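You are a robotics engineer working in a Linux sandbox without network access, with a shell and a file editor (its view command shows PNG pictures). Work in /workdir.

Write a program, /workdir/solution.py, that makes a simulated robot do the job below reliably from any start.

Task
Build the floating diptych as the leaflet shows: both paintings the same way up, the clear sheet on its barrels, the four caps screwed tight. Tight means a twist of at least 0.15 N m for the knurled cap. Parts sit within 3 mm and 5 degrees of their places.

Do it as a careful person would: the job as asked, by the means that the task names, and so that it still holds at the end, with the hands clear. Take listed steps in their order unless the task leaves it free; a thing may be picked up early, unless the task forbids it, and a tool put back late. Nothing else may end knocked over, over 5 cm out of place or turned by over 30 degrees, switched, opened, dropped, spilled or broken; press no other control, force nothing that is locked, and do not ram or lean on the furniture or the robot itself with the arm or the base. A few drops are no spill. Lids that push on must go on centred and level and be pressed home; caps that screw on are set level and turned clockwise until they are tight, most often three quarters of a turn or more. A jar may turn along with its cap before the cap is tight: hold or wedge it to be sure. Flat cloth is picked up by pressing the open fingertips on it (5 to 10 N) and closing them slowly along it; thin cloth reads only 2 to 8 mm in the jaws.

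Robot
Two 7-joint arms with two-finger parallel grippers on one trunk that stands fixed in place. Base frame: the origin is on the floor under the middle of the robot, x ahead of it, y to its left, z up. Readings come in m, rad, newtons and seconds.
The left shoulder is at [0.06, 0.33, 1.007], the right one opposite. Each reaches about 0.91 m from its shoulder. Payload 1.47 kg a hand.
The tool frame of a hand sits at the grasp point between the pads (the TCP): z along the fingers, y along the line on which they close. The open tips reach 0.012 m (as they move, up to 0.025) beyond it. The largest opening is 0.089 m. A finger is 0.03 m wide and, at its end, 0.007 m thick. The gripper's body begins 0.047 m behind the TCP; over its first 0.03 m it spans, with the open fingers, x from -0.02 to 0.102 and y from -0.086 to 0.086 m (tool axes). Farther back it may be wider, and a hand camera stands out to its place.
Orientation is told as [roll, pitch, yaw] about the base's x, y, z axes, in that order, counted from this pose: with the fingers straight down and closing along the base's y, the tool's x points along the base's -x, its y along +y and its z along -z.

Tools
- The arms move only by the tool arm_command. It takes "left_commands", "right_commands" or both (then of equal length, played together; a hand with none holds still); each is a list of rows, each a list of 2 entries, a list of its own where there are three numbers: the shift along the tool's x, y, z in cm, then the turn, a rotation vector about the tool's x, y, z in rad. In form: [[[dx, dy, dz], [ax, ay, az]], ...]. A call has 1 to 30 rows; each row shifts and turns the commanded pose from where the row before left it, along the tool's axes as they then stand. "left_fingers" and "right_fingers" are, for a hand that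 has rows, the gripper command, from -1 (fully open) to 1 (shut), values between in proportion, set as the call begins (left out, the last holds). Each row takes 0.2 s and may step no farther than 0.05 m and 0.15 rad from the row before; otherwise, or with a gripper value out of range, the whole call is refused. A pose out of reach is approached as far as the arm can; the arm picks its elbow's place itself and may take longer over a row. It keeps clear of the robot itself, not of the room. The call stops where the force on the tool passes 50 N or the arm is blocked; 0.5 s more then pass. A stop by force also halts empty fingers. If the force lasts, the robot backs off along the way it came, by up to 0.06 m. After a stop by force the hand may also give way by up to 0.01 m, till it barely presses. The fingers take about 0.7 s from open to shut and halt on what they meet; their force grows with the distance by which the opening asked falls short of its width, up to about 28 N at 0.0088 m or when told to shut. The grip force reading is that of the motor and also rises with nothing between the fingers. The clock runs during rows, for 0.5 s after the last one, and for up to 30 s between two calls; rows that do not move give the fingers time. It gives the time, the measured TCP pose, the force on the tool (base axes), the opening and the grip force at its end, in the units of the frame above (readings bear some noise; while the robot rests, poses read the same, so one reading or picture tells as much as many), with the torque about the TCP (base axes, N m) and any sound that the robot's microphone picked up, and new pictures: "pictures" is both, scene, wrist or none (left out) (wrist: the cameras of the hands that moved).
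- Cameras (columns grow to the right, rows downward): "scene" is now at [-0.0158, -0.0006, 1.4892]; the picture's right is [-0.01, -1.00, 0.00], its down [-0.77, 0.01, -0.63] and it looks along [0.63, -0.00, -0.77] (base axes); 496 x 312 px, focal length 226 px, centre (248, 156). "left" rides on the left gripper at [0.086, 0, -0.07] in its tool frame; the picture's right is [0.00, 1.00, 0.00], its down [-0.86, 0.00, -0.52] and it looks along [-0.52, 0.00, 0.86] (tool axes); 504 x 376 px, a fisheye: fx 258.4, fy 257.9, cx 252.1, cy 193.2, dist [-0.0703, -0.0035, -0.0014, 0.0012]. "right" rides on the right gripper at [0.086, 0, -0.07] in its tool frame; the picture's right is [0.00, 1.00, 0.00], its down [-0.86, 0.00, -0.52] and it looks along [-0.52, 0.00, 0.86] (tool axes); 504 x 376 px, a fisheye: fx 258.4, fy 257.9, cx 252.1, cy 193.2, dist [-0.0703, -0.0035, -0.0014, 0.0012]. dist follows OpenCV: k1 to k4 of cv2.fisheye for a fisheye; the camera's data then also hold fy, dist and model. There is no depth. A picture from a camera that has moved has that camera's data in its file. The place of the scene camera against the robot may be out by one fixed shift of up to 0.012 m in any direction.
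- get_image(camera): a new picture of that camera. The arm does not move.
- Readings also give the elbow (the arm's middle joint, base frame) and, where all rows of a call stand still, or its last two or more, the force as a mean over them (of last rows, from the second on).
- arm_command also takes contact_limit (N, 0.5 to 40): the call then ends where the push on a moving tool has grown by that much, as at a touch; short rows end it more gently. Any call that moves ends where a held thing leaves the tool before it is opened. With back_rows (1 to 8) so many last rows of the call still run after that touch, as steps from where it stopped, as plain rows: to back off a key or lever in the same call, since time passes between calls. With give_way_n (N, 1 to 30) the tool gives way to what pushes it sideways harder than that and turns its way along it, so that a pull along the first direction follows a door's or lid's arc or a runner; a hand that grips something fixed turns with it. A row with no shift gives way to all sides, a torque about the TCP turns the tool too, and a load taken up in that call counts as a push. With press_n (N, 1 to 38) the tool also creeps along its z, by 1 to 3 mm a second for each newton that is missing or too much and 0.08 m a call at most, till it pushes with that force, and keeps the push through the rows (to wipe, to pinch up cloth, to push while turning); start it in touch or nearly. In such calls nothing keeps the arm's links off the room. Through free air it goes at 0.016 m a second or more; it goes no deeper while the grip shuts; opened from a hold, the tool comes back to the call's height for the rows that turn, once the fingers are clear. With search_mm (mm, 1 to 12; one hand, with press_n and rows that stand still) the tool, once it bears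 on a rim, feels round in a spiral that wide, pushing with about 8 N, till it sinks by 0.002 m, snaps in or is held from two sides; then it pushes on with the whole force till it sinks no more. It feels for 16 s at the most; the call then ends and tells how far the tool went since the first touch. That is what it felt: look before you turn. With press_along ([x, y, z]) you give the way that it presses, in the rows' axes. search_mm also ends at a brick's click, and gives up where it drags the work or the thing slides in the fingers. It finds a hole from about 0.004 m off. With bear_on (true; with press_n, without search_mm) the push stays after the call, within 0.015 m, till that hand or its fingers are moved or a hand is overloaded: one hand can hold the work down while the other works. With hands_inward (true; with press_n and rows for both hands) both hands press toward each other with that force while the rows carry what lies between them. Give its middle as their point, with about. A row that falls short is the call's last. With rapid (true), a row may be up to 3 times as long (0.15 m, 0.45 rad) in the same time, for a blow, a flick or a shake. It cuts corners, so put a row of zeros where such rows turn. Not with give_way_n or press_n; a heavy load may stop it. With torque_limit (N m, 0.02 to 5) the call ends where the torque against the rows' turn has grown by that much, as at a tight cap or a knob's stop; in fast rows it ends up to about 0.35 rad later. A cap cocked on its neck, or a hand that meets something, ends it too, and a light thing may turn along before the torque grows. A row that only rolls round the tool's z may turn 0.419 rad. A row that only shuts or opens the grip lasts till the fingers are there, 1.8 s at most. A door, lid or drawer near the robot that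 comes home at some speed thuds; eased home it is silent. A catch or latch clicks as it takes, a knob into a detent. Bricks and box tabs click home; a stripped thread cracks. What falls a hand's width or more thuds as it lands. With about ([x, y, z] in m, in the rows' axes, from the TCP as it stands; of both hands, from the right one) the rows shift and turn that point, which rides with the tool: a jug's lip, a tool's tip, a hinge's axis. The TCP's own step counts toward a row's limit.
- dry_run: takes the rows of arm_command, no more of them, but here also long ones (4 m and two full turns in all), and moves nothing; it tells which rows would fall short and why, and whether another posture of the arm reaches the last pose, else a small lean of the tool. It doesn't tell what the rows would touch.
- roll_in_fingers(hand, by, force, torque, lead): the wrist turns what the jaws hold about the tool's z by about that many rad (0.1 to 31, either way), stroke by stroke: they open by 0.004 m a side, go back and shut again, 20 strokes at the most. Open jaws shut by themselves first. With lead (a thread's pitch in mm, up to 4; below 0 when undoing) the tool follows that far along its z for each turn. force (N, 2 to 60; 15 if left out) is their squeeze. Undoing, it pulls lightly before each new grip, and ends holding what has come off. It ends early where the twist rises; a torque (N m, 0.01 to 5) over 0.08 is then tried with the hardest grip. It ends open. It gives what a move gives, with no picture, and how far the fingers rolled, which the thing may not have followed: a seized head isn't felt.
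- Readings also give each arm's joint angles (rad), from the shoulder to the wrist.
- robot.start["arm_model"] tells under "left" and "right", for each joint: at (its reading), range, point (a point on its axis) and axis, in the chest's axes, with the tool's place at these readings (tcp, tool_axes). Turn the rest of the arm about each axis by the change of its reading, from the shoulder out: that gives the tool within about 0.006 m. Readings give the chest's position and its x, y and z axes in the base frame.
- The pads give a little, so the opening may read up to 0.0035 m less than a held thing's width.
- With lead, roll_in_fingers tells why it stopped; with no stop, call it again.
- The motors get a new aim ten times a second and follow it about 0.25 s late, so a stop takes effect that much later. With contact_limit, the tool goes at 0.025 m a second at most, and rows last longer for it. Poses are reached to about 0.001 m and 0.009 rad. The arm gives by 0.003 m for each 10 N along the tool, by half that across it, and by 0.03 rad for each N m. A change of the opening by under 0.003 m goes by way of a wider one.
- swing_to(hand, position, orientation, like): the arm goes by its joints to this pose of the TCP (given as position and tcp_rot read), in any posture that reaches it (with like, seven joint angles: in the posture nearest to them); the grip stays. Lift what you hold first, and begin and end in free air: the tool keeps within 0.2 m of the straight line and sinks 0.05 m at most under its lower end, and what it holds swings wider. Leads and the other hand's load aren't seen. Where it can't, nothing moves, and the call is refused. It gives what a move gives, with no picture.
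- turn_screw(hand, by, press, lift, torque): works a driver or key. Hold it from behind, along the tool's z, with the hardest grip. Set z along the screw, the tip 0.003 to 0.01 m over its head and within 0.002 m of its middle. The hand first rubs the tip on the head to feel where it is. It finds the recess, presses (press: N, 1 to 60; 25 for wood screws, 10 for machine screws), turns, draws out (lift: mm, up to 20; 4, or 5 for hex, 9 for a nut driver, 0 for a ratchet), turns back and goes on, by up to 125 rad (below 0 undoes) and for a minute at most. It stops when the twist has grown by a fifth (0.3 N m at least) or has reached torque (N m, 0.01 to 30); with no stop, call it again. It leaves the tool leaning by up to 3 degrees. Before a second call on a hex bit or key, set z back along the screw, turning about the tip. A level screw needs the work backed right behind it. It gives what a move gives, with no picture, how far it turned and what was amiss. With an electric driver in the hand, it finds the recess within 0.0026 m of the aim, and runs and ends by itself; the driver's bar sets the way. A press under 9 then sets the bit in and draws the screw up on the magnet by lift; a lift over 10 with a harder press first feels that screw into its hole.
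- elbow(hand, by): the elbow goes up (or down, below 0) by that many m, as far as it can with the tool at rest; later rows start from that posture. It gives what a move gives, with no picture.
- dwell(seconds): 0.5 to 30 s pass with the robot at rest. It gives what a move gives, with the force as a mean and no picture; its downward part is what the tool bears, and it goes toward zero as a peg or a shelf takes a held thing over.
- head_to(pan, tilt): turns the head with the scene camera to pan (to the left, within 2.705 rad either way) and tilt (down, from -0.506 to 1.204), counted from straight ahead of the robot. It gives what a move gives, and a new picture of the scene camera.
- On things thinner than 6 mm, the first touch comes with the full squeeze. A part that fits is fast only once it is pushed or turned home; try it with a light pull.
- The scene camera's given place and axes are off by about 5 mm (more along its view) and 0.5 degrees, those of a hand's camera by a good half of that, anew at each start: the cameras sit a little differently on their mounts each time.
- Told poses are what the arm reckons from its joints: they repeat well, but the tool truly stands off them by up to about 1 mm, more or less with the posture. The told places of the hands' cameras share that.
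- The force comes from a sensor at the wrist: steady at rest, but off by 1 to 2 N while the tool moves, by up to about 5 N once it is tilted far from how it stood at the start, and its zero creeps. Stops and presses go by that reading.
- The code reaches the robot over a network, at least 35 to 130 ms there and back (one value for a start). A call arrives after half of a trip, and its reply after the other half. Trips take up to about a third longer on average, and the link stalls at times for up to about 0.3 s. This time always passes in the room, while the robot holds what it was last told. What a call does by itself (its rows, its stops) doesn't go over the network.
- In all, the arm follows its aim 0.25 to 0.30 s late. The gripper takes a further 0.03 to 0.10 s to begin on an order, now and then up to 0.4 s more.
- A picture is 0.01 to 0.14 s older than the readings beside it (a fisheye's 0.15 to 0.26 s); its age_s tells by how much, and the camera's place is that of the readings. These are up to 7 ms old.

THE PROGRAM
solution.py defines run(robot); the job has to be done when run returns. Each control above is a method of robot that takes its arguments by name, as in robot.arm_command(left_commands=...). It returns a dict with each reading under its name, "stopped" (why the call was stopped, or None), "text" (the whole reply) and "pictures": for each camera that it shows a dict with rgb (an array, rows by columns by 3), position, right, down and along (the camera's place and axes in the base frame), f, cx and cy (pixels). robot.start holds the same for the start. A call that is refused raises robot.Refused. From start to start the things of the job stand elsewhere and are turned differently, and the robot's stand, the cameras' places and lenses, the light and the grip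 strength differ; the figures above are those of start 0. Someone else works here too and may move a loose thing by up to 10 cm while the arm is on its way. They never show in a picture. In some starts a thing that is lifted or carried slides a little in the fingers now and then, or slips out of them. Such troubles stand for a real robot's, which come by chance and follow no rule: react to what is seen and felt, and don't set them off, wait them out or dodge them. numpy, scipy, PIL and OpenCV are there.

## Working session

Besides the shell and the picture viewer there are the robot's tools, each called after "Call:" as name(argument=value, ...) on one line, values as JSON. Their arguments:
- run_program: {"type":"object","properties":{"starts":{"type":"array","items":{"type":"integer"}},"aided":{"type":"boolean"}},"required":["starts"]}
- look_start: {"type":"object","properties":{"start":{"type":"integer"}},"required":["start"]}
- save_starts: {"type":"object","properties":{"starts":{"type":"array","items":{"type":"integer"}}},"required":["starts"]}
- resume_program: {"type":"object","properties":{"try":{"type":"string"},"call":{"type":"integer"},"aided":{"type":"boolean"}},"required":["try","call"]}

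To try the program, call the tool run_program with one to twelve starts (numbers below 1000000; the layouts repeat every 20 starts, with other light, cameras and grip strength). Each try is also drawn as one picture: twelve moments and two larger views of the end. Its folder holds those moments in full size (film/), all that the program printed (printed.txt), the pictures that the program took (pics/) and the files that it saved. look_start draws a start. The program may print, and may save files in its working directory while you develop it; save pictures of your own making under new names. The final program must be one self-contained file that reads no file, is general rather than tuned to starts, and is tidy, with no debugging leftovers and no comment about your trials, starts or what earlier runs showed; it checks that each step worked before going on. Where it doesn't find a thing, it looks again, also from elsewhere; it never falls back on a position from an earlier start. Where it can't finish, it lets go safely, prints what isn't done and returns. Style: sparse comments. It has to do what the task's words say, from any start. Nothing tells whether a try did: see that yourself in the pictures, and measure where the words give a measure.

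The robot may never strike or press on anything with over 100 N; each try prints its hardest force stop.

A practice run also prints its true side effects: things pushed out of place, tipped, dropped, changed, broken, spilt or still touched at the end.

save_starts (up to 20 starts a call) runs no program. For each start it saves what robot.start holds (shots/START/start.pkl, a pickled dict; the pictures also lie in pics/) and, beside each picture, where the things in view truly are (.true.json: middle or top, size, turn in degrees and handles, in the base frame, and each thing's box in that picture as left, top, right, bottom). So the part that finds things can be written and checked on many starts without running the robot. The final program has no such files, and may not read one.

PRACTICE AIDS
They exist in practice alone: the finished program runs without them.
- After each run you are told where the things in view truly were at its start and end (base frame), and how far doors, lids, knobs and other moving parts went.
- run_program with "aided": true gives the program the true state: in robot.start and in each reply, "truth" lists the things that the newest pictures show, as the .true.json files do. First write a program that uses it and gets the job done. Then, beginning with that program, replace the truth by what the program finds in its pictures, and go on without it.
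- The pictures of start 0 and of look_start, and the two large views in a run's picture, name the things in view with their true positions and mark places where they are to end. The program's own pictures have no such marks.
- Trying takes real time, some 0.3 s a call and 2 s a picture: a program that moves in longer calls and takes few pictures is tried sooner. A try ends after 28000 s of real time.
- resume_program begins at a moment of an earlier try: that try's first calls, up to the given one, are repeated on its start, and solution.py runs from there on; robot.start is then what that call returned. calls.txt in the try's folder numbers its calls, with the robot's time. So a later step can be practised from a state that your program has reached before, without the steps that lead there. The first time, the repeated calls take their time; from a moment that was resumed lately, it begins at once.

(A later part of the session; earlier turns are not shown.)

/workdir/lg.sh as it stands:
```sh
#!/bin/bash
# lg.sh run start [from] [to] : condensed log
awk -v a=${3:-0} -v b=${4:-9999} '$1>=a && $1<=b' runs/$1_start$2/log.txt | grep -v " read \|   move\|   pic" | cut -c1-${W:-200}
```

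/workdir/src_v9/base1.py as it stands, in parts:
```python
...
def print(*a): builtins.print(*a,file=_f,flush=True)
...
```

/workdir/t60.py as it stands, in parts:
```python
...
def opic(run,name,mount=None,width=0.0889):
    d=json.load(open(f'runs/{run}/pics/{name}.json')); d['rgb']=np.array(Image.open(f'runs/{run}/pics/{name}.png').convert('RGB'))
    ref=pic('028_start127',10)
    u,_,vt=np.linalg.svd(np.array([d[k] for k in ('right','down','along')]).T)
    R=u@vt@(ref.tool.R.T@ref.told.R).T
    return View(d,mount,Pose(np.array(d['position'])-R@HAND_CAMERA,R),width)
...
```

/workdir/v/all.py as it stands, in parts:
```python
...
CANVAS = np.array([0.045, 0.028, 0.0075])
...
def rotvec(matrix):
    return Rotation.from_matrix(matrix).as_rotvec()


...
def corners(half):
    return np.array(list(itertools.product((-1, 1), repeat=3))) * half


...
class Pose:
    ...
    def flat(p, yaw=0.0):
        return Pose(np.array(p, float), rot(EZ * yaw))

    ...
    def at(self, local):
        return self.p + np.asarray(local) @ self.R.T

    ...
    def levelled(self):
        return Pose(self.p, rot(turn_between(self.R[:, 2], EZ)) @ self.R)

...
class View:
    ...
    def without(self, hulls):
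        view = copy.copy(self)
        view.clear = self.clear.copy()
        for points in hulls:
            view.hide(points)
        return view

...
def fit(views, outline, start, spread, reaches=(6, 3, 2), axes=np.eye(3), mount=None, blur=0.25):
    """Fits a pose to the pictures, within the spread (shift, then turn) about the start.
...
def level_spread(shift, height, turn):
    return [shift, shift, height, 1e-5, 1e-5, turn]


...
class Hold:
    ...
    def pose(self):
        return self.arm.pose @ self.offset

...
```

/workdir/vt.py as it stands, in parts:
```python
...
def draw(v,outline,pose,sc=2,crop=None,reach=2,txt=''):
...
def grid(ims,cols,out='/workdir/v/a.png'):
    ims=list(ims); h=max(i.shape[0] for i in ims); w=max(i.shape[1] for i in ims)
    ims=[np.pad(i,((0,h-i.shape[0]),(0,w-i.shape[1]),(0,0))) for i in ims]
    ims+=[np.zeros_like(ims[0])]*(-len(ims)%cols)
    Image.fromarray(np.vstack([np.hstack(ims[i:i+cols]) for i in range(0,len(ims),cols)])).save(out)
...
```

View /workdir/v/end.png

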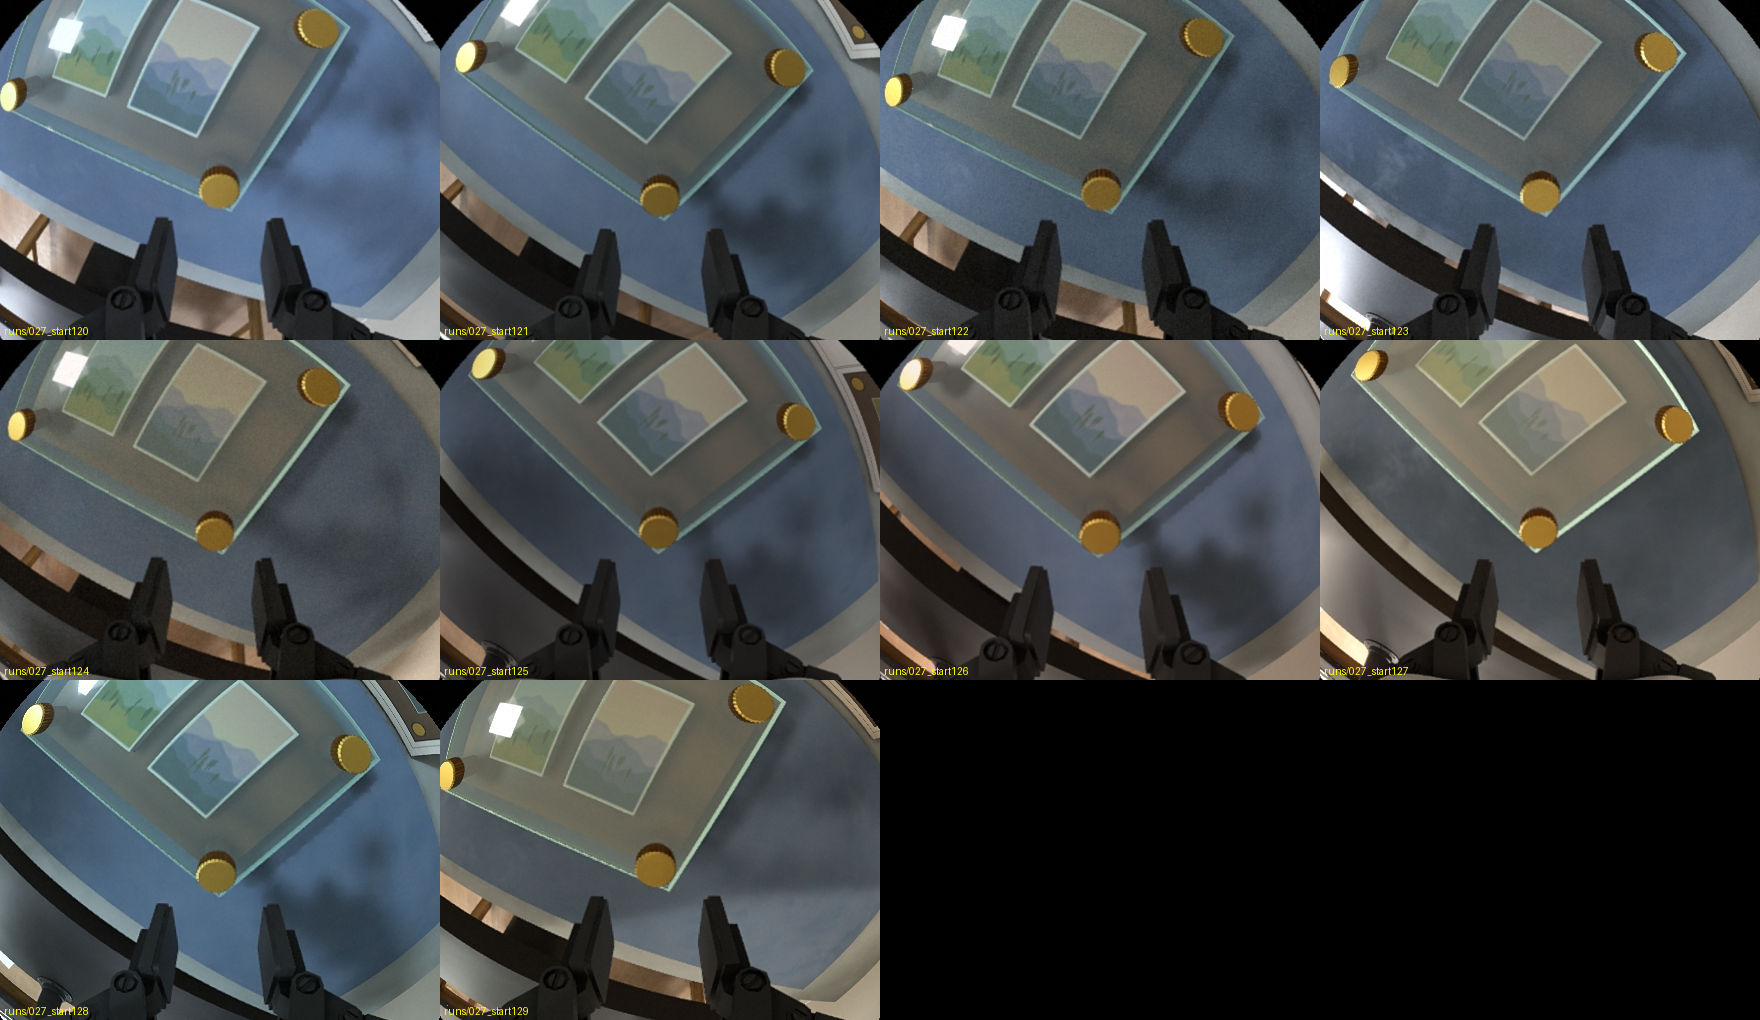

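View /workdir/v/end2.png

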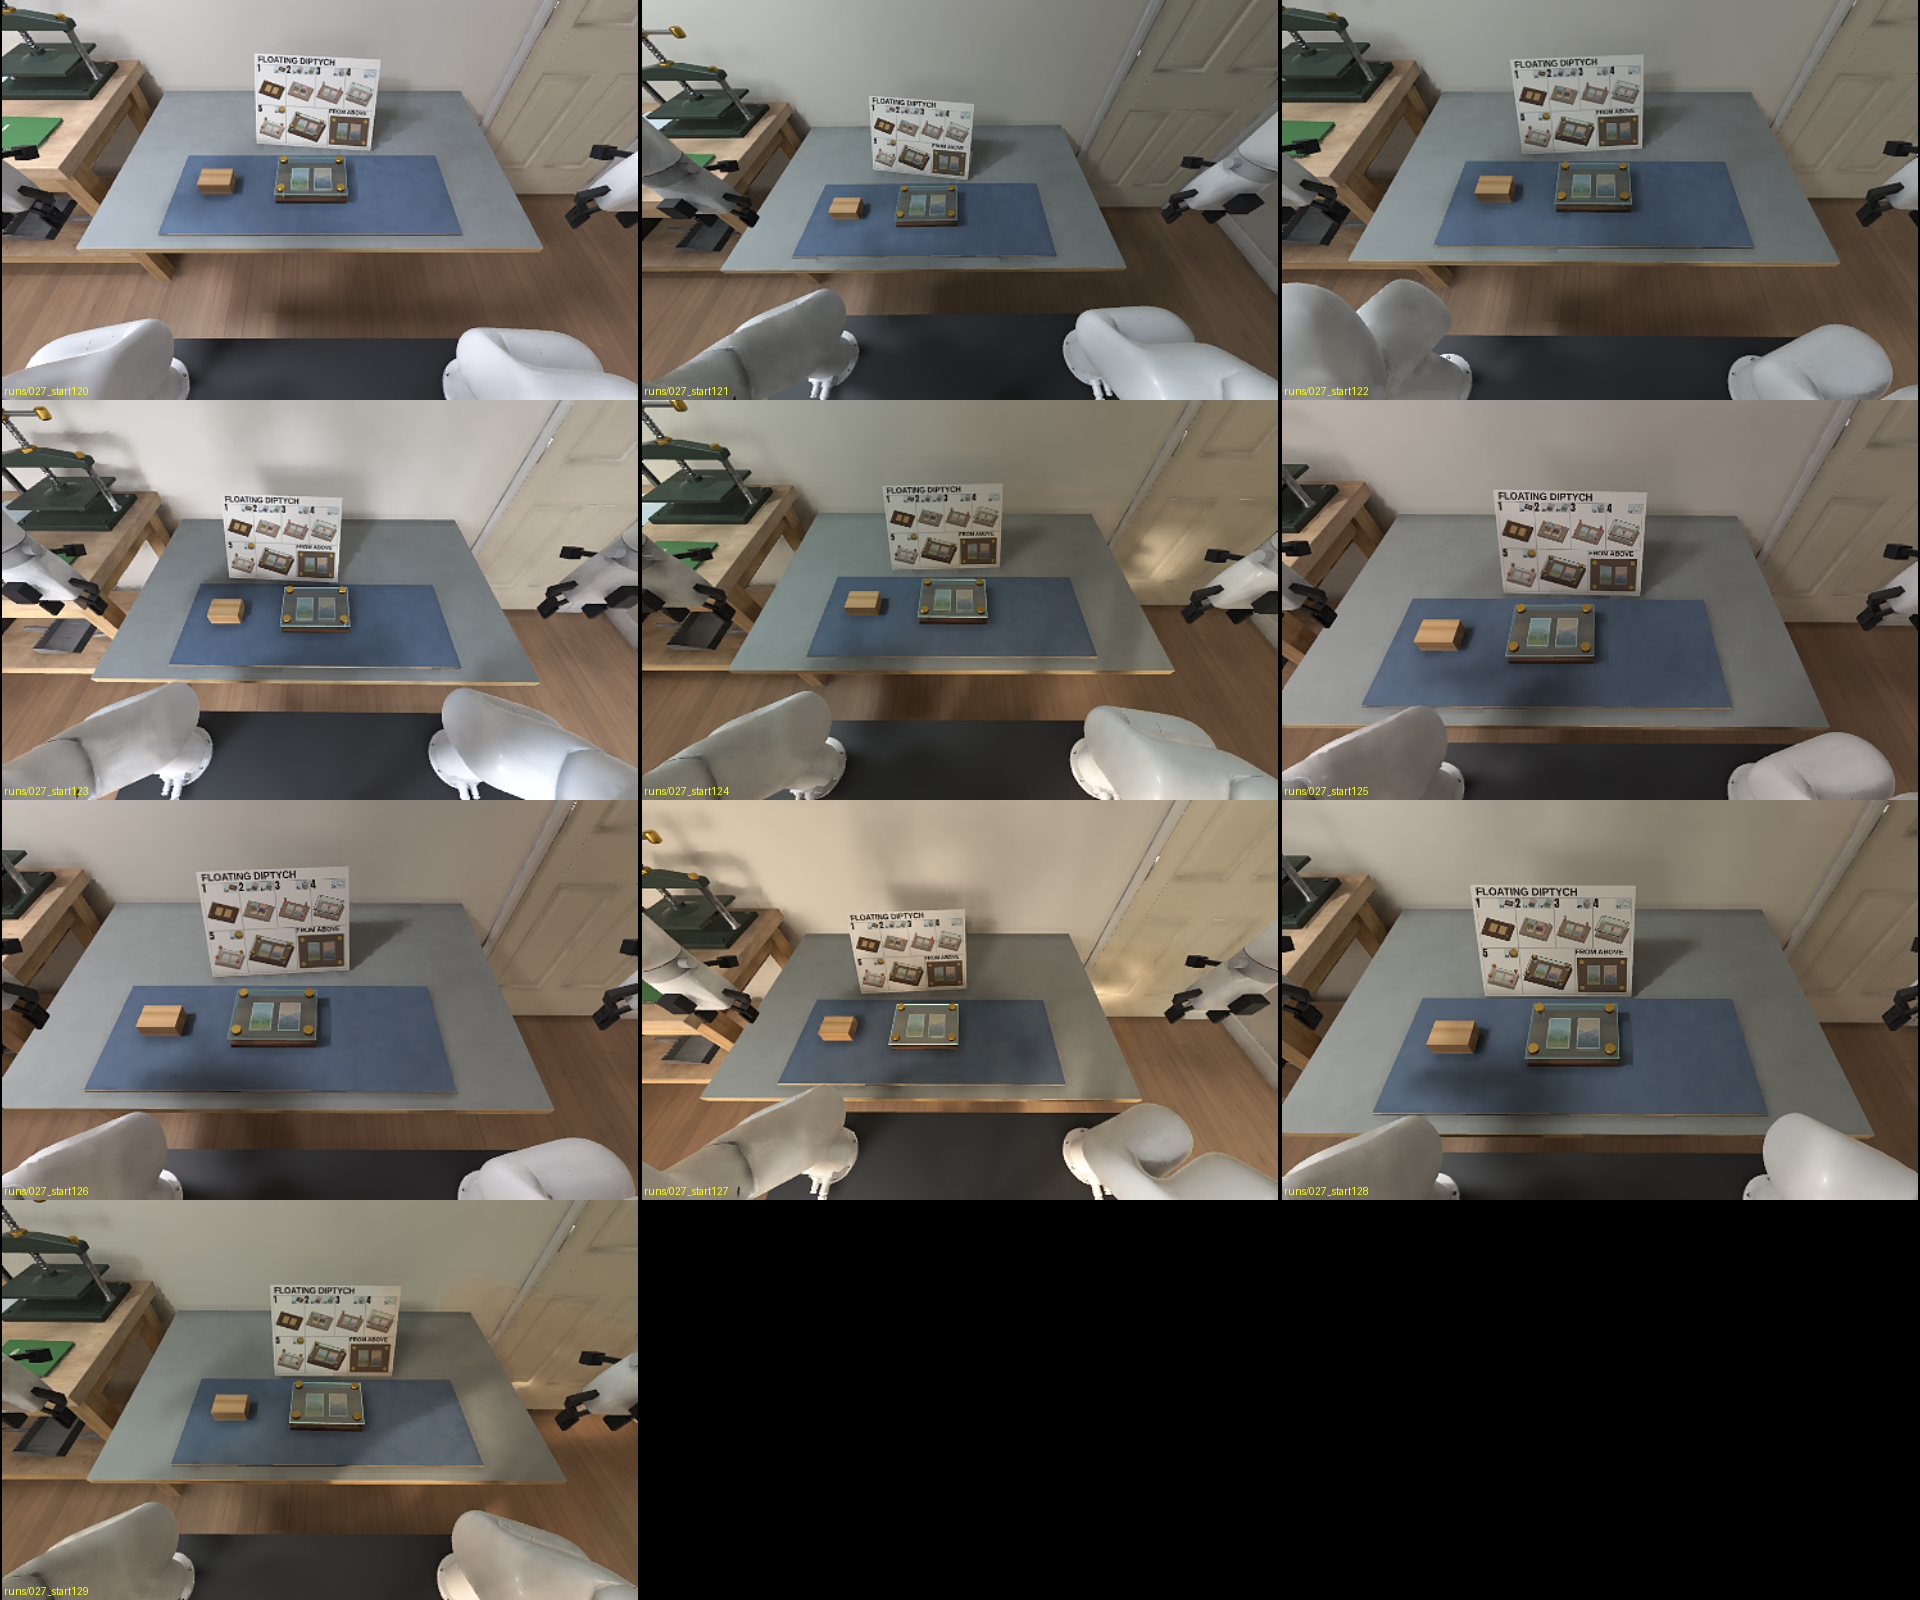

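```bash
cd /workdir && sed -n 1,130p runs/027_start127/calls.txt | awk '{printf "%s %s %s | ", $1,$2,$4} NR%6==0{print ""}'; echo; ls runs/027_start127/pics | grep png | head -50 | tr '\n' ' '; echo; ls runs/028_start127/pics | grep png | head -40 | tr '\n' ' '; cat runs/027_start127/pics/089_right.json; python t60.py
```

```text
1 3.3 swing_to | 2 6.3 swing_to | 3 7.6 head_to | 4 11.4 arm_command | 5 11.5 get_image | 6 15.6 arm_command | 
7 15.7 get_image | 8 19.6 arm_command | 9 19.7 get_image | 10 23.6 arm_command | 11 23.7 get_image | 12 27.6 arm_command | 
13 27.7 get_image | 14 29.8 arm_command | 15 30.9 arm_command | 16 33.1 arm_command | 17 34.1 arm_command | 18 36.3 arm_command | 
19 36.4 get_image | 20 38.8 arm_command | 21 43.3 arm_command | 22 43.4 get_image | 23 47.4 arm_command | 24 47.5 get_image | 
25 51.4 arm_command | 26 51.5 get_image | 27 55.4 arm_command | 28 55.5 get_image | 29 62.3 arm_command | 30 63.7 arm_command | 
31 67.8 arm_command | 32 69.3 arm_command | 33 69.4 get_image | 34 72.1 arm_command | 35 73.2 arm_command | 36 75.2 arm_command | 
37 76.2 arm_command | 38 80.2 arm_command | 39 84.7 arm_command | 40 84.8 get_image | 41 89.2 arm_command | 42 93.1 arm_command | 
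43 93.3 get_image | 44 95.5 arm_command | 45 95.7 get_image | 46 97.7 arm_command | 47 97.8 get_image | 48 99.9 arm_command | 
49 100.0 get_image | 50 112.5 arm_command | 51 115.3 arm_command | 52 115.5 get_image | 53 116.8 arm_command | 54 119.3 arm_command | 
55 121.2 arm_command | 56 122.8 arm_command | 57 124.3 arm_command | 58 128.6 arm_command | 59 132.0 arm_command | 60 132.1 get_image | 
61 135.8 arm_command | 62 140.1 arm_command | 63 140.2 get_image | 64 141.6 arm_command | 65 144.0 arm_command | 66 145.7 arm_command | 
67 145.8 get_image | 68 147.5 arm_command | 69 151.7 arm_command | 70 151.8 get_image | 71 154.7 arm_command | 72 154.8 get_image | 
73 158.9 arm_command | 74 159.0 get_image | 75 164.8 arm_command | 76 164.9 get_image | 77 168.2 arm_command | 78 168.3 get_image | 
79 170.0 arm_command | 80 172.6 arm_command | 81 174.3 arm_command | 82 176.0 arm_command | 83 177.7 arm_command | 84 179.1 arm_command | 
85 179.2 get_image | 86 183.9 arm_command | 87 188.5 arm_command | 88 190.0 arm_command | 89 190.1 get_image | 90 194.9 arm_command | 
91 196.4 arm_command | 92 201.2 swing_to | 93 206.4 arm_command | 94 206.6 get_image | 95 210.1 arm_command | 96 210.2 get_image | 
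97 211.7 arm_command | 98 214.2 arm_command | 99 216.0 arm_command | 100 216.1 get_image | 101 217.4 arm_command | 102 223.3 arm_command | 
103 223.4 get_image | 104 224.9 arm_command | 105 227.6 arm_command | 106 229.1 arm_command | 107 230.7 arm_command | 108 232.4 arm_command | 
109 234.2 arm_command | 110 235.9 arm_command | 111 237.7 arm_command | 112 239.3 arm_command | 113 240.8 arm_command | 114 240.9 get_image | 
115 244.0 arm_command | 116 244.1 get_image | 117 246.6 arm_command | 118 246.7 get_image | 119 249.3 arm_command | 120 249.4 get_image | 
121 250.8 arm_command | 122 253.3 arm_command | 123 255.0 arm_command | 124 255.1 get_image | 125 256.6 arm_command | 126 258.0 arm_command | 
127 258.1 get_image | 128 259.8 arm_command | 129 262.4 arm_command | 130 264.2 arm_command | 
000_left.png 000_right.png 000_scene.png 004_scene.png 006_left.png 009_left.png 011_left.png 014_left.png 016_left.png 024_left.png 028_right.png 030_right.png 033_right.png 035_right.png 042_right.png 051_right.png 055_right.png 058_right.png 060_right.png 062_right.png 066_right.png 076_right.png 080_right.png 085_right.png 089_right.png 091_right.png 093_right.png 096_right.png 098_right.png 106_right.png 111_right.png 118_right.png 120_right.png 124_right.png 128_right.png 140_right.png 143_right.png 145_right.png 147_right.png 151_right.png 155_right.png 162_right.png 165_right.png 167_right.png 169_right.png 173_right.png 177_right.png 188_right.png 190_right.png 194_right.png 
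000_left.png 000_right.png 000_scene.png 004_scene.png 006_left.png 009_left.png 011_left.png 014_left.png 016_left.png 024_left.png 028_right.png 030_right.png 033_right.png 035_right.png 039_right.png 048_right.png 052_right.png 055_right.png 057_right.png 059_right.png 063_right.png 068_right.png 072_right.png 079_right.png 081_right.png 086_right.png 090_right.png 098_right.png 104_right.png 109_right.png 113_right.png 119_right.png 122_right.png 126_right.png 130_right.png 139_right.png 141_right.png 145_right.png 149_right.png 156_right.png {"position": [0.5205, 0.1565, 0.9188], "right": [0.0039, -1.0, -0.0055], "down": [-0.8599, -0.0061, 0.5105], "along": [-0.5105, 0.0027, -0.8598], "f": 258.4, "cx": 252.1, "cy": 193.2, "fy": 257.9, "dist": [-0.0703, -0.0035, -0.0014, 0.0012], "model": "fisheye", "age_s": 0.184}[0.4349 0.1188 0.7616] 0.9765765765765766 542 [ 2.3943 -1.9486 -2.1647 -2.1534 -4.4624  8.0409]
0.7657 [0.4349 0.1189 0.7657] -0.00626448473095572 0.9765765765765766 542 [ 2.44    0.2261 -5.7184 -2.1711 -4.6429  8.6776]
    089 [0.2771 1.2513 0.001 ] -0.007 0.53 51
    091 [0.5035 0.7433 0.0006] -0.006 0.62 44
    098 [0.1218 1.121  0.0006] -0.007 0.53 51
    106 [0.1902 1.7061 0.0009] -0.008 0.45 52
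    128 [-0.8706  0.2504  0.0004] -0.01 0.96 93
    140 [0.2542 0.4281 0.0011] -0.007 0.82 94
    143 [ 0.6866 -0.8258 -0.0025] -0.007 0.98 121
0.764 [0.4349 0.1189 0.764 ] -0.006100307375944 0.9765342960288809 541 [ 2.4192 -0.6642 -4.2669 -2.2063 -4.5555  8.5219]
    089 [0.3    1.2901 0.0009] -0.007 0.53 52
    091 [0.5106 0.7423 0.0006] -0.006 0.64 45
    098 [0.1348 1.1296 0.0006] -0.007 0.53 51
    106 [0.1967 1.725  0.0009] -0.007 0.46 53
    128 [-0.9111  0.2474  0.0003] -0.009 0.96 94
    140 [0.1367 0.3985 0.0013] -0.007 0.82 93
    143 [ 0.6658 -0.8173 -0.0026] -0.007 0.98 125
0.762 [0.4349 0.1189 0.762 ] -0.005897942734068859 0.9783393501805054 542 [ 2.3975 -1.7091 -2.559  -2.229  -4.4661  8.3384]
    089 [0.3267 1.3165 0.0009] -0.007 0.53 52
    091 [0.518  0.7304 0.0006] -0.006 0.64 45
    098 [0.1485 1.151  0.0006] -0.007 0.53 52
    106 [0.2043 1.7365 0.0009] -0.007 0.46 53
    128 [-0.9594  0.236   0.0003] -0.009 0.96 94
    140 [0.1791 0.382  0.0011] -0.007 0.83 95
    143 [ 0.6445 -0.8045 -0.0026] -0.007 0.98 127
0.768 [0.4349 0.1189 0.768 ] -0.00648673423957773 0.9765765765765766 542 [ 2.4655  1.4212 -7.6822 -2.1696 -4.751   8.8641]
    089 [0.2461 1.2236 0.0009] -0.007 0.53 51
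    091 [0.5158 0.7312 0.0006] -0.006 0.64 45
    098 [0.1068 1.0976 0.0006] -0.007 0.52 50
    106 [0.1855 1.6897 0.0009] -0.008 0.45 51
    128 [-0.8174  0.2617  0.0004] -0.01 0.96 93
    140 [0.3059 0.453  0.0011] -0.007 0.82 94
    143 [ 0.7154 -0.8401 -0.0024] -0.008 0.98 117
```

```bash
cd /workdir && ls runs/027_start127/film && cat > t61.py <<'E'
from t60 import *
run='027_start127'
views=[opic(run,n+'_right') for n in ('028','030','033','035','042')]
start=Pose.flat([0.435,0.12,0.766])
rough=fit(views,plaque_skyline,start,level_spread(0.01,0.02,0.05),(12,8,4,2),mount=np.zeros(6),blur=1e-3)
f=fit(views,plaque_skyline,Pose(np.r_[rough.pose.p[:2],0.7657],rough.pose.R),[0.01,0.01,1e-4,0.001,0.001,0.05],(10,4,2,2),mount=rough.mount,blur=1e-3)
ims=[]
for n,w in (('089',.056),('091',.056),('106',.064),('128',.056)):
    v=opic(run,n+'_right',f.mount,w)
    if w<0.06: v=v.without([v.tool.at([0,0,0.021]+corners(CANVAS))])
    g=fit([v],plaque_outline,f.pose.levelled(),level_spread(0.0015,1e-5,0.015),(5,3,2),blur=1e-3)
    ims.append(draw(v,plaque_outline,g.pose,txt=n))
    g=fit([v],plaque_outline,f.pose.levelled(),[0.005,0.005,0.005,0.03,0.03,0.03],(8,5,3,2),blur=1e-3)
    print(n,v.tool.p,(g.pose.p-f.pose.p)*1000,rotvec(g.pose.R)*1000,g.share,g.count)
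grid(ims,2)
E
python t61.py
```

```text
00_0s.png
01_24s.png
02_68s.png
03_96s.png
04_152s.png
05_195s.png
06_273s.png
07_339s.png
08_466s.png
09_667s.png
10_951s.png
11_1004s.png
089 [0.435  0.1566 0.8482] [ 0.4266 -0.1767  2.4875] [ 5.6329  2.4182 -6.5482] 0.9690721649484536 94
091 [0.4726 0.1665 0.926 ] [0.8158 0.8464 2.751 ] [ 1.2982 -3.5224 -7.1993] 0.9154929577464789 65
106 [0.4358 0.156  0.8383] [0.4387 0.5205 2.5548] [-2.278   1.1875 -7.1272] 0.9739130434782609 112
128 [0.4357 0.0804 0.8478] [-0.9    -0.749  -0.5547] [14.7303 -1.2021 -8.2656] 0.9693877551020408 95
```

View /workdir/v/a.png

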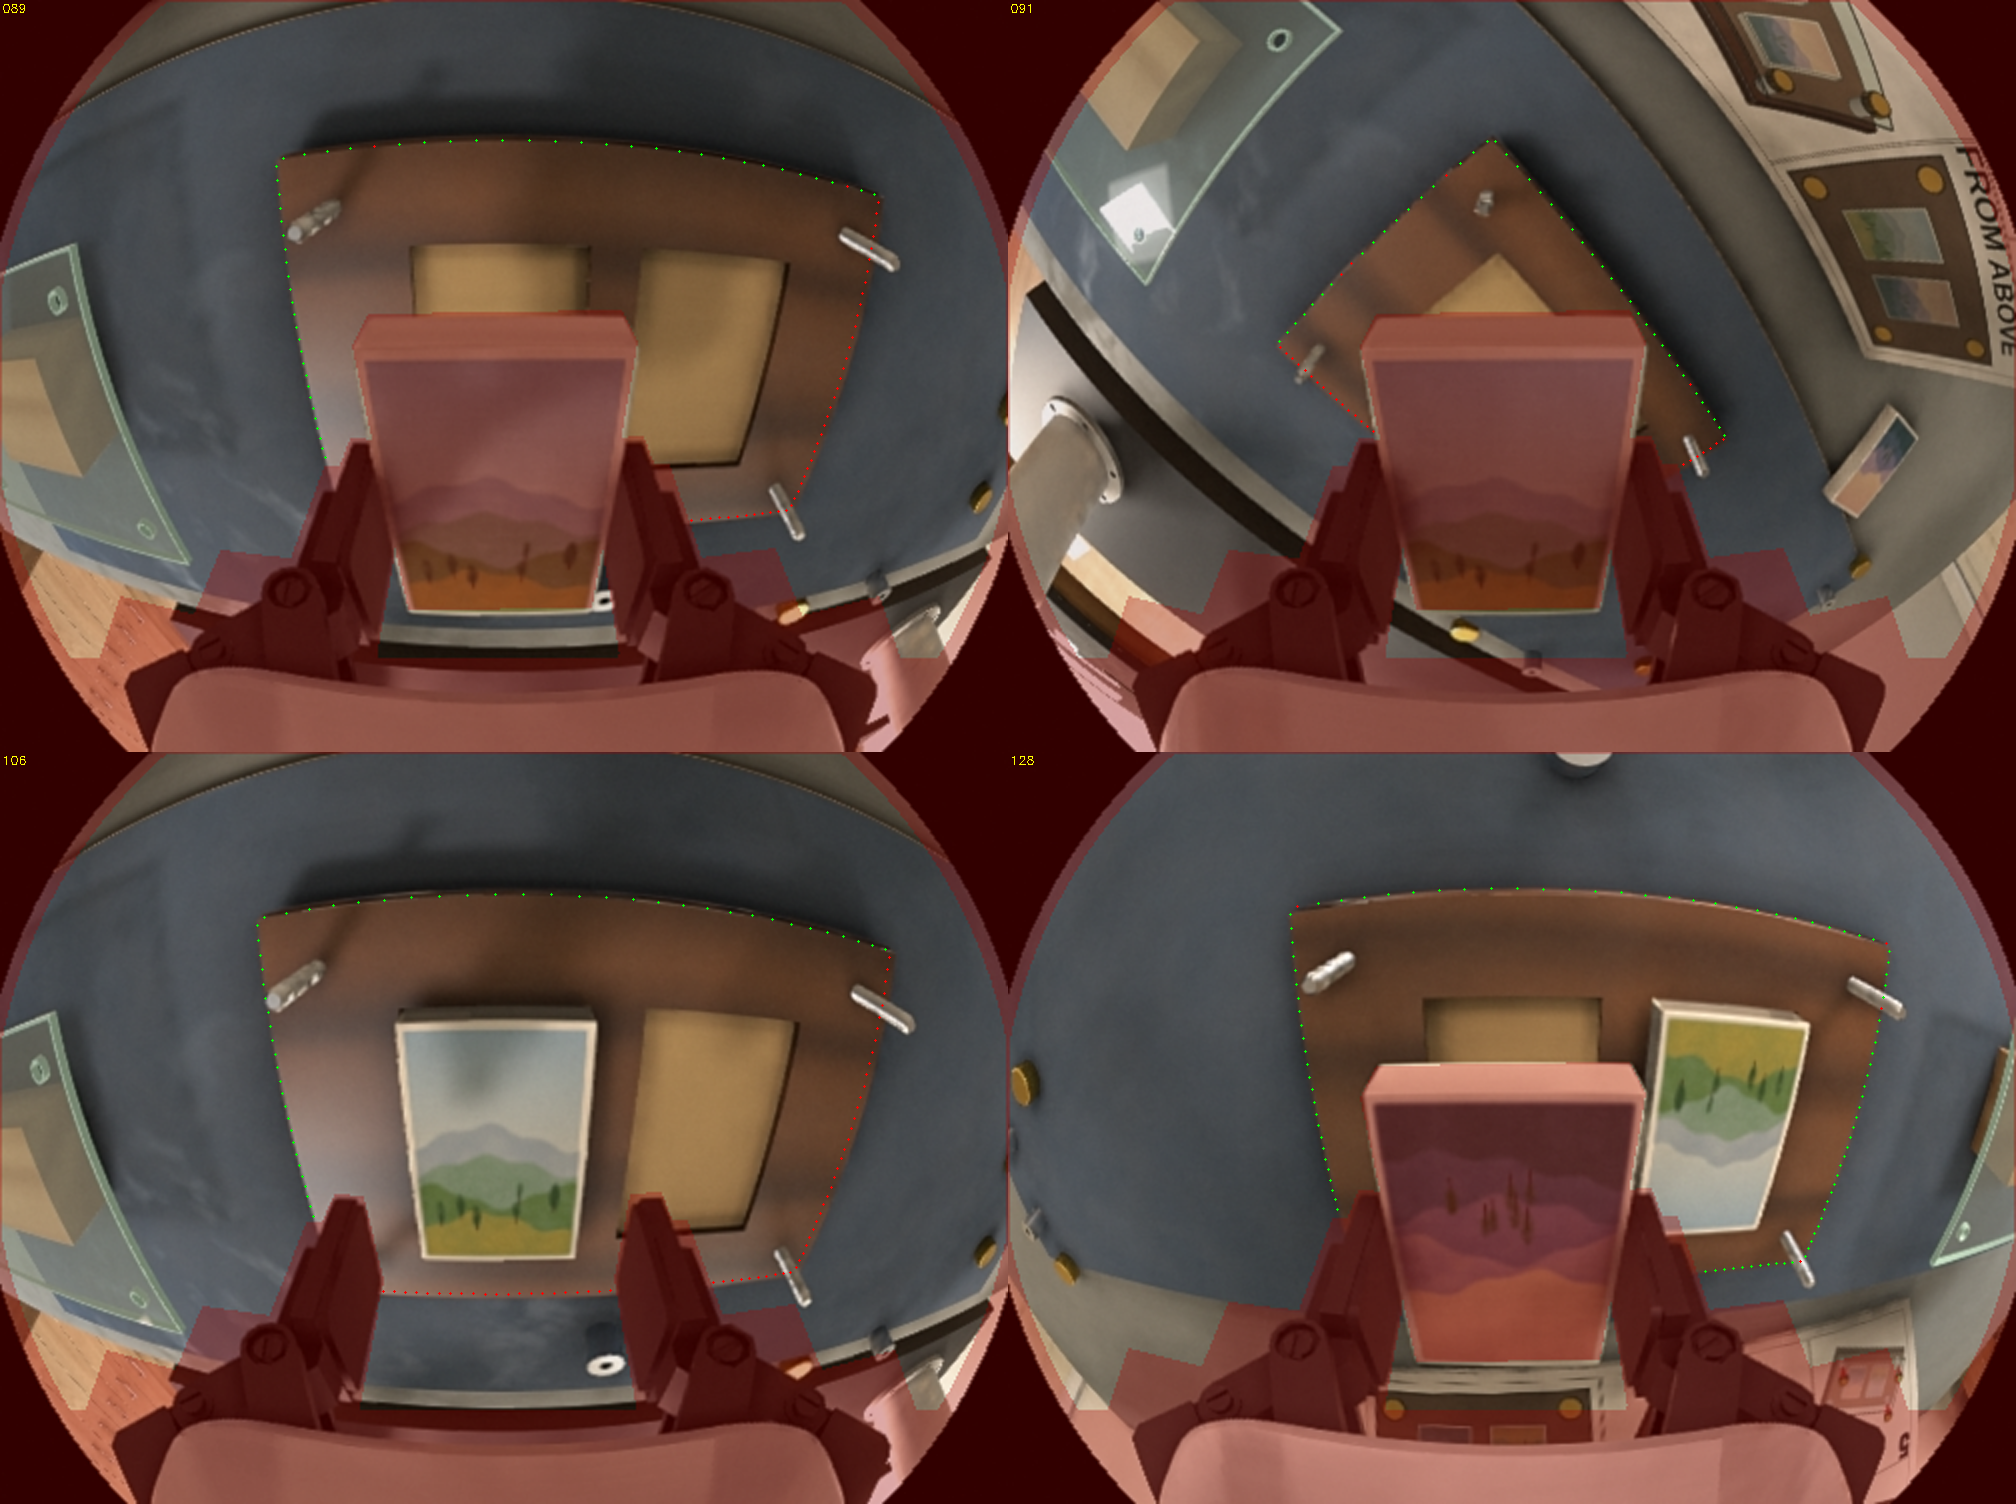

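View /workdir/runs/027_start127/film.png

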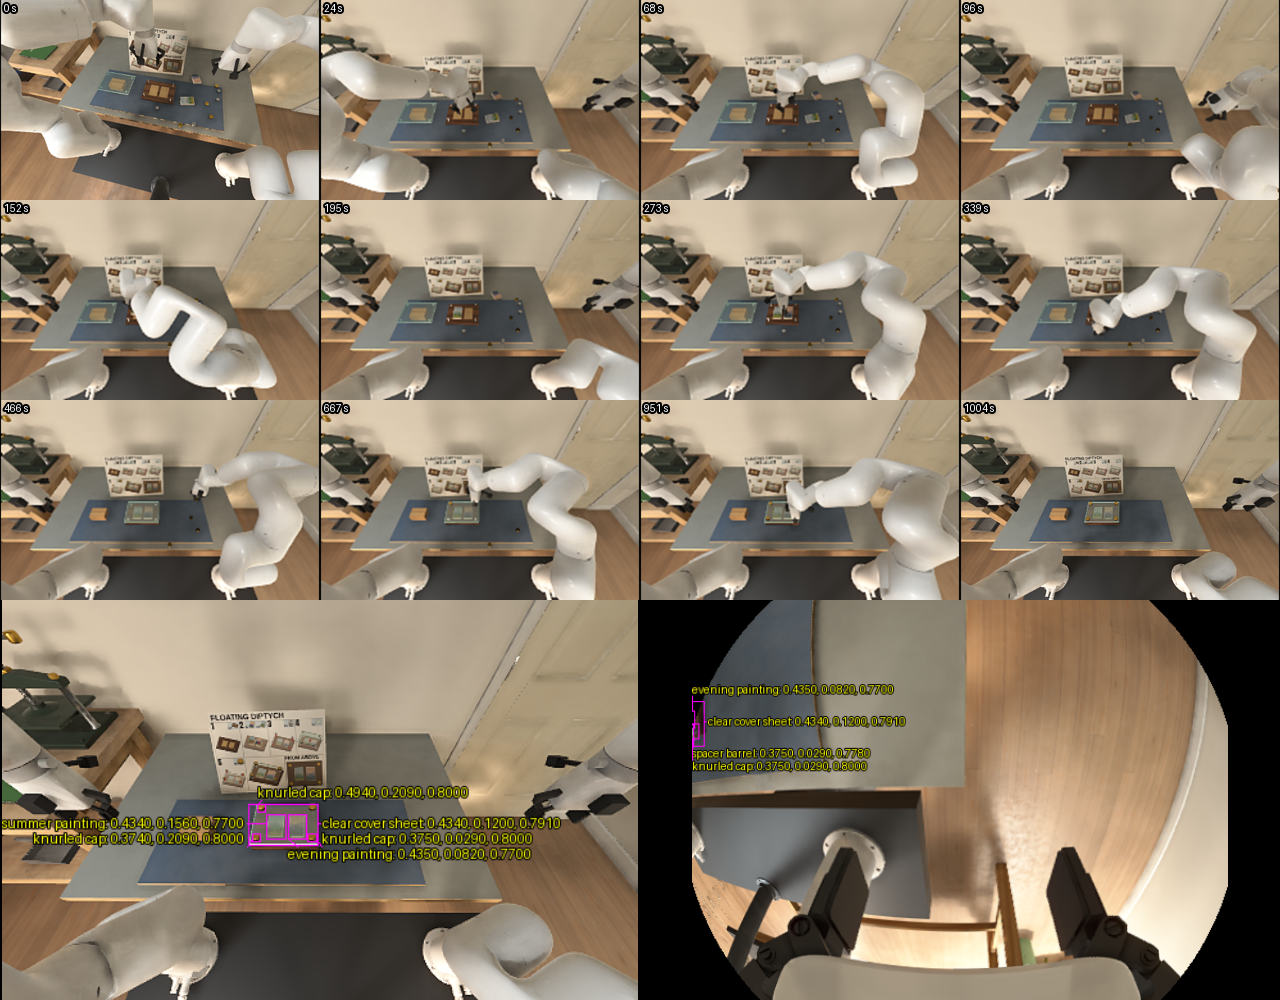

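```bash
cd /workdir && cat > t62.py <<'E'
from t60 import *
run='027_start127'
views=[opic(run,n+'_right') for n in ('028','030','033','035','042')]
start=Pose.flat([0.435,0.12,0.766])
rough=fit(views,plaque_skyline,start,level_spread(0.01,0.02,0.05),(12,8,4,2),mount=np.zeros(6),blur=1e-3)
f=fit(views,plaque_skyline,Pose(np.r_[rough.pose.p[:2],0.7657],rough.pose.R),[0.01,0.01,1e-4,0.001,0.001,0.05],(10,4,2,2),mount=rough.mount,blur=1e-3)
ims=[]
for n in ('028','030','033','035','042'):
    v=opic(run,n+'_right',f.mount)
    g=fit([v],plaque_skyline,f.pose.levelled(),level_spread(0.003,0.003,0.015),(5,3,2),blur=1e-3)
    print(n,v.tool.p,(g.pose.p-f.pose.p)*1000,round(g.pose.yaw,4),round(g.share,2),g.count)
for n,w in (('124',.056),('128',.056),('140',.064),('143',.088),('151',.056),('155',.056),('162',.064),('165',.088),('173',.056),('177',.056),('188',.064)):
    v=opic(run,n+'_right',f.mount,w)
    vv=v.without([v.tool.at([0,0,0.021]+corners(CANVAS))]) if w<0.06 else v
    g=fit([vv],plaque_outline,f.pose.levelled(),level_spread(0.003,0.003,0.015),(5,3,2),blur=1e-3)
    s=''
    if w>0.06:
        place=g.pose@Pose.flat([0,-0.037,0.0035])
        h=fit([v],painting_outline,place,[0.003,0.003,0.002,0.05,0.05,0.05],(5,3,2))
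        s=f'painting off {(h.pose.p-place.p)*1000} rot {rotvec(place.R.T@h.pose.R)*1000} share {h.share:.2f}'
    print(n,v.tool.p,(g.pose.p-f.pose.p)*1000,round(g.pose.yaw,4),round(g.share,2),g.count,s)
    im=cv2.resize(v.image.astype(np.uint8),None,fx=1,fy=1); cv2.putText(im,n,(2,12),0,0.5,(255,255,0),1); ims.append(im)
grid(ims,4)
for n in ('081','104','086','098'):
    v=opic('028_start127',n+'_right'); print('028',n,v.tool.p)
E
python t62.py; W=170 ./lg.sh 028 127 | head -70
```

```text
028 [0.4848 0.182  0.9664] [-0.024   0.0486 -0.0259] -0.0092 0.97 74
030 [0.4548 0.0928 0.8771] [-0.1137 -0.0116 -0.2251] -0.0064 0.99 140
033 [0.4473 0.186  0.8426] [-0.0056 -1.2194  0.0569] -0.0064 0.99 102
035 [0.4027 0.1355 0.8774] [ 0.3215 -0.1835 -0.254 ] -0.0066 0.96 92
042 [0.4478 0.086  0.8423] [ 0.029  -0.0104  0.1765] -0.0058 0.99 132
124 [ 0.6111 -0.1288  0.7716] [ 0.2279  2.2746 -0.1626] -0.0087 0.71 24 
128 [0.4357 0.0804 0.8478] [-0.8758  0.2481  0.0562] -0.0098 0.96 93 
140 [0.4337 0.0808 0.8396] [-0.1092  0.4061  0.2259] -0.0089 0.86 98 painting off [-1.2677 -0.3735  1.3066] rot [-2.4825 56.4834 -4.7654] share 1.00
143 [0.4311 0.102  0.8497] [ 0.6923 -0.8636 -0.2741] -0.007 0.98 121 painting off [-2.3822  0.2118  1.9419] rot [-1.5779 54.3309 -8.9391] share 1.00
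151 [0.4341 0.0816 0.7921] [ 0.3132 -0.4893  0.3506] -0.0055 0.95 101 
155 [0.4372 0.0808 0.8488] [ 0.505  -0.3504 -0.0506] -0.0058 0.95 90 
162 [0.4369 0.081  0.8387] [ 0.2944 -0.2939 -0.1453] -0.0066 0.95 106 painting off [ 1.7454 -0.5833  1.3584] rot [ -5.2659 -47.6729   1.0917] share 1.00
165 [0.4318 0.1012 0.849 ] [ 0.7682 -0.5607 -0.604 ] -0.0079 0.98 122 painting off [ 1.745  -0.2136  1.9132] rot [ -1.5435 -35.0167  -2.3341] share 1.00
173 [0.4352 0.081  0.7936] [ 0.4723 -1.0237  0.2138] -0.0045 0.91 83 
177 [0.4358 0.0819 0.8498] [ 0.2233 -0.9592 -0.2251] -0.0058 0.97 99 
188 [0.4353 0.0823 0.841 ] [ 0.2742 -0.5771  0.0333] -0.006 0.97 116 painting off [ 0.2082  0.8293 -0.5314] rot [-3.6877 -0.2597 -0.2019] share 1.00
028 081 [ 0.6141 -0.127   0.8408]
028 104 [ 0.5193 -0.288   0.8438]
028 086 [ 0.6105 -0.1287  0.7719]
028 098 [0.4347 0.082  0.8385]
3 overview 0.8491 (0.6782) (0.819) ((0.68 [0.4287 0.4163 0.7960]) (0.26 [0.5847 0.4203 0.7960]) (0.26 [0.5247 0.1923 0.7960]))
3 == calibrating the left camera
17 calibrate left [0.4343 0.1204 0.7713] [0.4344 0.1204 0.7664] [0.8 1.7 2.7] 0.93 [-2.8 -3.0 -4.4 1.5 -4.5 1.2]
17 == finding the sheet
19 sheet [0.4233 0.4201 0.7941] 0.001 1 127
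19 == calibrating the right camera
35 calibrate right [0.4349 0.1185 0.7589] [0.4349 0.1186 0.7657] [-1.5 0.9 -3.1] 0.97 [2.5 0.5 -6.3 -1.3 -4.3 5.3]
35 == setting the summer painting
47 board [0.4054 0.1205 0.7477] -0.004 0.86 leaflet [0.6198 0.1855 0.7387] 0.064 0.84 [0.0006 0.0032 0.0000]
47 survey ((sP [0.4012 -0.0825 0.7552] 0.36) (eP [0.6126 -0.1283 0.7513] 0.12) (bB [0.4465 -0.2796 0.7587] 0.47) (bB [0.5188 -0.2890 0.7587] 0.46) (bB [0.2430 -0.1349 0.7
47 plan summer painting P [0.4012 -0.0825 0.7552] right 0.17 True lean/twist ([0.0000 0.0000 -0.0000] 1.155) 0.073
50 examine summer painting ((P 1.05 0 1 123) (P 1 0 1 123))
50   is painting [0.4015 -0.0821 0.7552] 1.78 0
54 grip rest [0.4555 0.2817 0.0004] 0.98 82 0.0559
57 grip air [0.1332 0.0744 -0.0568] 0.93 77 | [0.2268 0.0646 -0.1616] [-0.0021 -0.0027 -0.0019] 0.93 78
57 plaque [-0.0523 -0.8211 0.0027] -0.003 0.98 95
60 probe [0.0000 0.0000] [-0.2 0.5 1.8]
63 plaque [-0.0179 -0.0305 0.0033] -0.0026 0.95 107
63 seated? painting [0.1665 0.0964 -0.8110] [-0.3015 -0.1425 -0.0228] 1 123
63 == setting the evening painting
63 plan evening painting P [0.6126 -0.1283 0.7513] right 0.83 True lean/twist ([-0.0000 0.0000 0.0000] -0.1079) 0.073
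65 examine evening painting ((P 1 0.09 1 123) (P 0.63 0.29 0.63 86) (P 0.73 0.25 0.73 74) (P 1 0.09 1 123))
65   is painting [0.6091 -0.1284 0.7507] -2.81 0.09
69 grip rest [-0.5722 0.3219 0.0022] 0.99 83 0.0559
72 grip air [-0.2410 -0.0066 0.1749] 1 82 | [-0.3104 -0.0106 0.2635] [0.0010 -0.0008 0.0005] 1 82
72 plaque [-0.9 1.5 0.0] -0.0063 0.9 87
75 probe [0.0000 0.0000] [-0.3 0.2 4.2]
76 probe [0.5000 -0.5000] [1.1507 -0.4007 -0.2158]
79 plaque [0.0980 -0.1315 0.0019] -0.0071 0.9 103
79 seated? painting [0.3101 -0.6894 -0.3451] [0.0759 0.8131 0.2281] 1 123
79 == setting barrel 1
79 plan barrel B [0.5188 -0.2890 0.7587] right 0.01 True lean/twist ([0.0000 0.0000 -0.0000] -0.08917) 0.036
84 examine barrel ((B 1.06 0 1 40) (L 0.37 0 0.32 9) (L 0.34 0 0.29 8) (L 0.42 0 0.36 10) (L 0.48 0 0.43 12) (L 0.44 0 0.39 11) (L 0.46 0 0.41 14) (L 0.49 0 0.44 15) (L 0
84   is barrel [0.5196 -0.2889 0.7587] 0 0
88 grip rest [0.6188 0.3830 0.0002] 1 30 0.0187
91 grip air [-0.0065 -0.1274 0.0524] 1 29 | [0.8369 -0.1479 -0.4475] [-0.0000 -0.0255 -0.0000] 1 29
91 plaque [0.5448 -1.0180 0.0000] -0.0045 0.95 69
91 stud [0.7 1.9 -0.0] 0.78 28
94 probe [0.0000 0.0000] [0.0207 0.0476 -0.8090]
97 plaque [0.1952 -0.4130 0.0003] -0.0039 0.97 65
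97 seated? barrel [0.8 1.8 0.0] [-0.0000 0.0000 0.0000] 0.96 23
97 == setting barrel 2
97 plan barrel B [0.2430 -0.1349 0.7587] right 0.01 True lean/twist ([0.0000 0.0000 -0.0000] -0.2931) 0.036
99 examine barrel ((B 1.05 0 1 40) (L 0.34 0 0.29 8) (L 0.3 0 0.25 7) (L 0.37 0 0.32 9) (L 0.33 0 0.29 8) (L 0.34 0 0.29 8) (L 0.38 0 0.32 9) (L 0.36 0 0.32 9) (L 0.38 0 
99   is barrel [0.2433 -0.1365 0.7587] -0 0
103 grip rest [0.7241 0.3585 0.0002] 1 28 0.0179
106 grip air [-0.0520 -0.0210 0.0716] 1 29 | [0.5729 -0.0273 -0.1930] [-0.0002 -0.0314 -0.0000] 1 29
106 plaque [0.0592 1.1295 0.0007] -0.0034 0.99 110
106 stud [0.7602 0.5186 -0.0000] 0.92 33
109 probe [0.0000 0.0000] [-0.1 0.1 31.7]
110 probe [0.5000 -0.7500] [1.3 -0.2 32.1]
111 probe [-0.2500 -1.0000] [-0.7 -1.8 -0.8]
114 plaque [-0.5009 0.1828 0.0010] -0.0032 0.98 95
114 seated? barrel [0.5614 -0.7263 0.0000] [-0.0000 0.0000 0.0000] 1 24
114 == setting barrel 3
114 plan barrel B [0.3024 0.1041 0.7587] right 0 True lean/twist ([0.0000 0.0000 -0.0000] -0.01383) 0.036
116 examine barrel ((B 1.05 0 1 40) (L 0.38 0 0.32 9) (L 0.27 0 0.21 6) (L 0.49 0 0.43 12) (L 0.41 0 0.36 10) (L 0.38 0 0.32 9) (L 0.41 0 0.36 10) (L 0.41 0 0.36 10) (L 0
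116   is barrel [0.3030 0.1027 0.7587] -0 0
120 grip rest [0.0607 0.2742 0.0001] 1 28 0.0187
123 grip air [0.0909 0.0542 0.0921] 1 28 | [0.7765 0.0471 -0.2820] [-0.0002 -0.0249 -0.0000] 1 28
123 plaque [1.0097 -1.2455 -0.0004] -0.0044 1 84
123 stud [0.2 1.6 -0.0] 0.92 33
126 probe [0.0000 0.0000] [0.8 -0.2 31.9]
127 probe [-0.5000 0.0000] [-0.7353 0.4536 -0.2104]
130 plaque [0.2486 0.1815 -0.0003] -0.0046 1 84
130 seated? barrel [-0.8641 1.2369 0.0000] [-0.0000 0.0000 -0.0000] 0.96 23
130 == setting barrel 4
130 plan barrel B [0.4465 -0.2796 0.7587] right 0.02 True lean/twist ([0.0000 0.0000 -0.0000] -0.3916) 0.036
132 examine barrel ((B 1.05 0 1 40) (L 0.42 0 0.36 10) (L 0.31 0 0.25 7) (L 0.34 0 0.29 8) (L 0.44 0 0.39 11) (L 0.49 0 0.44 15) (L 0.4 0 0.35 12) (L 0.4 0 0.36 10) (L 0.
132   is barrel [0.4469 -0.2798 0.7587] 0 0
```

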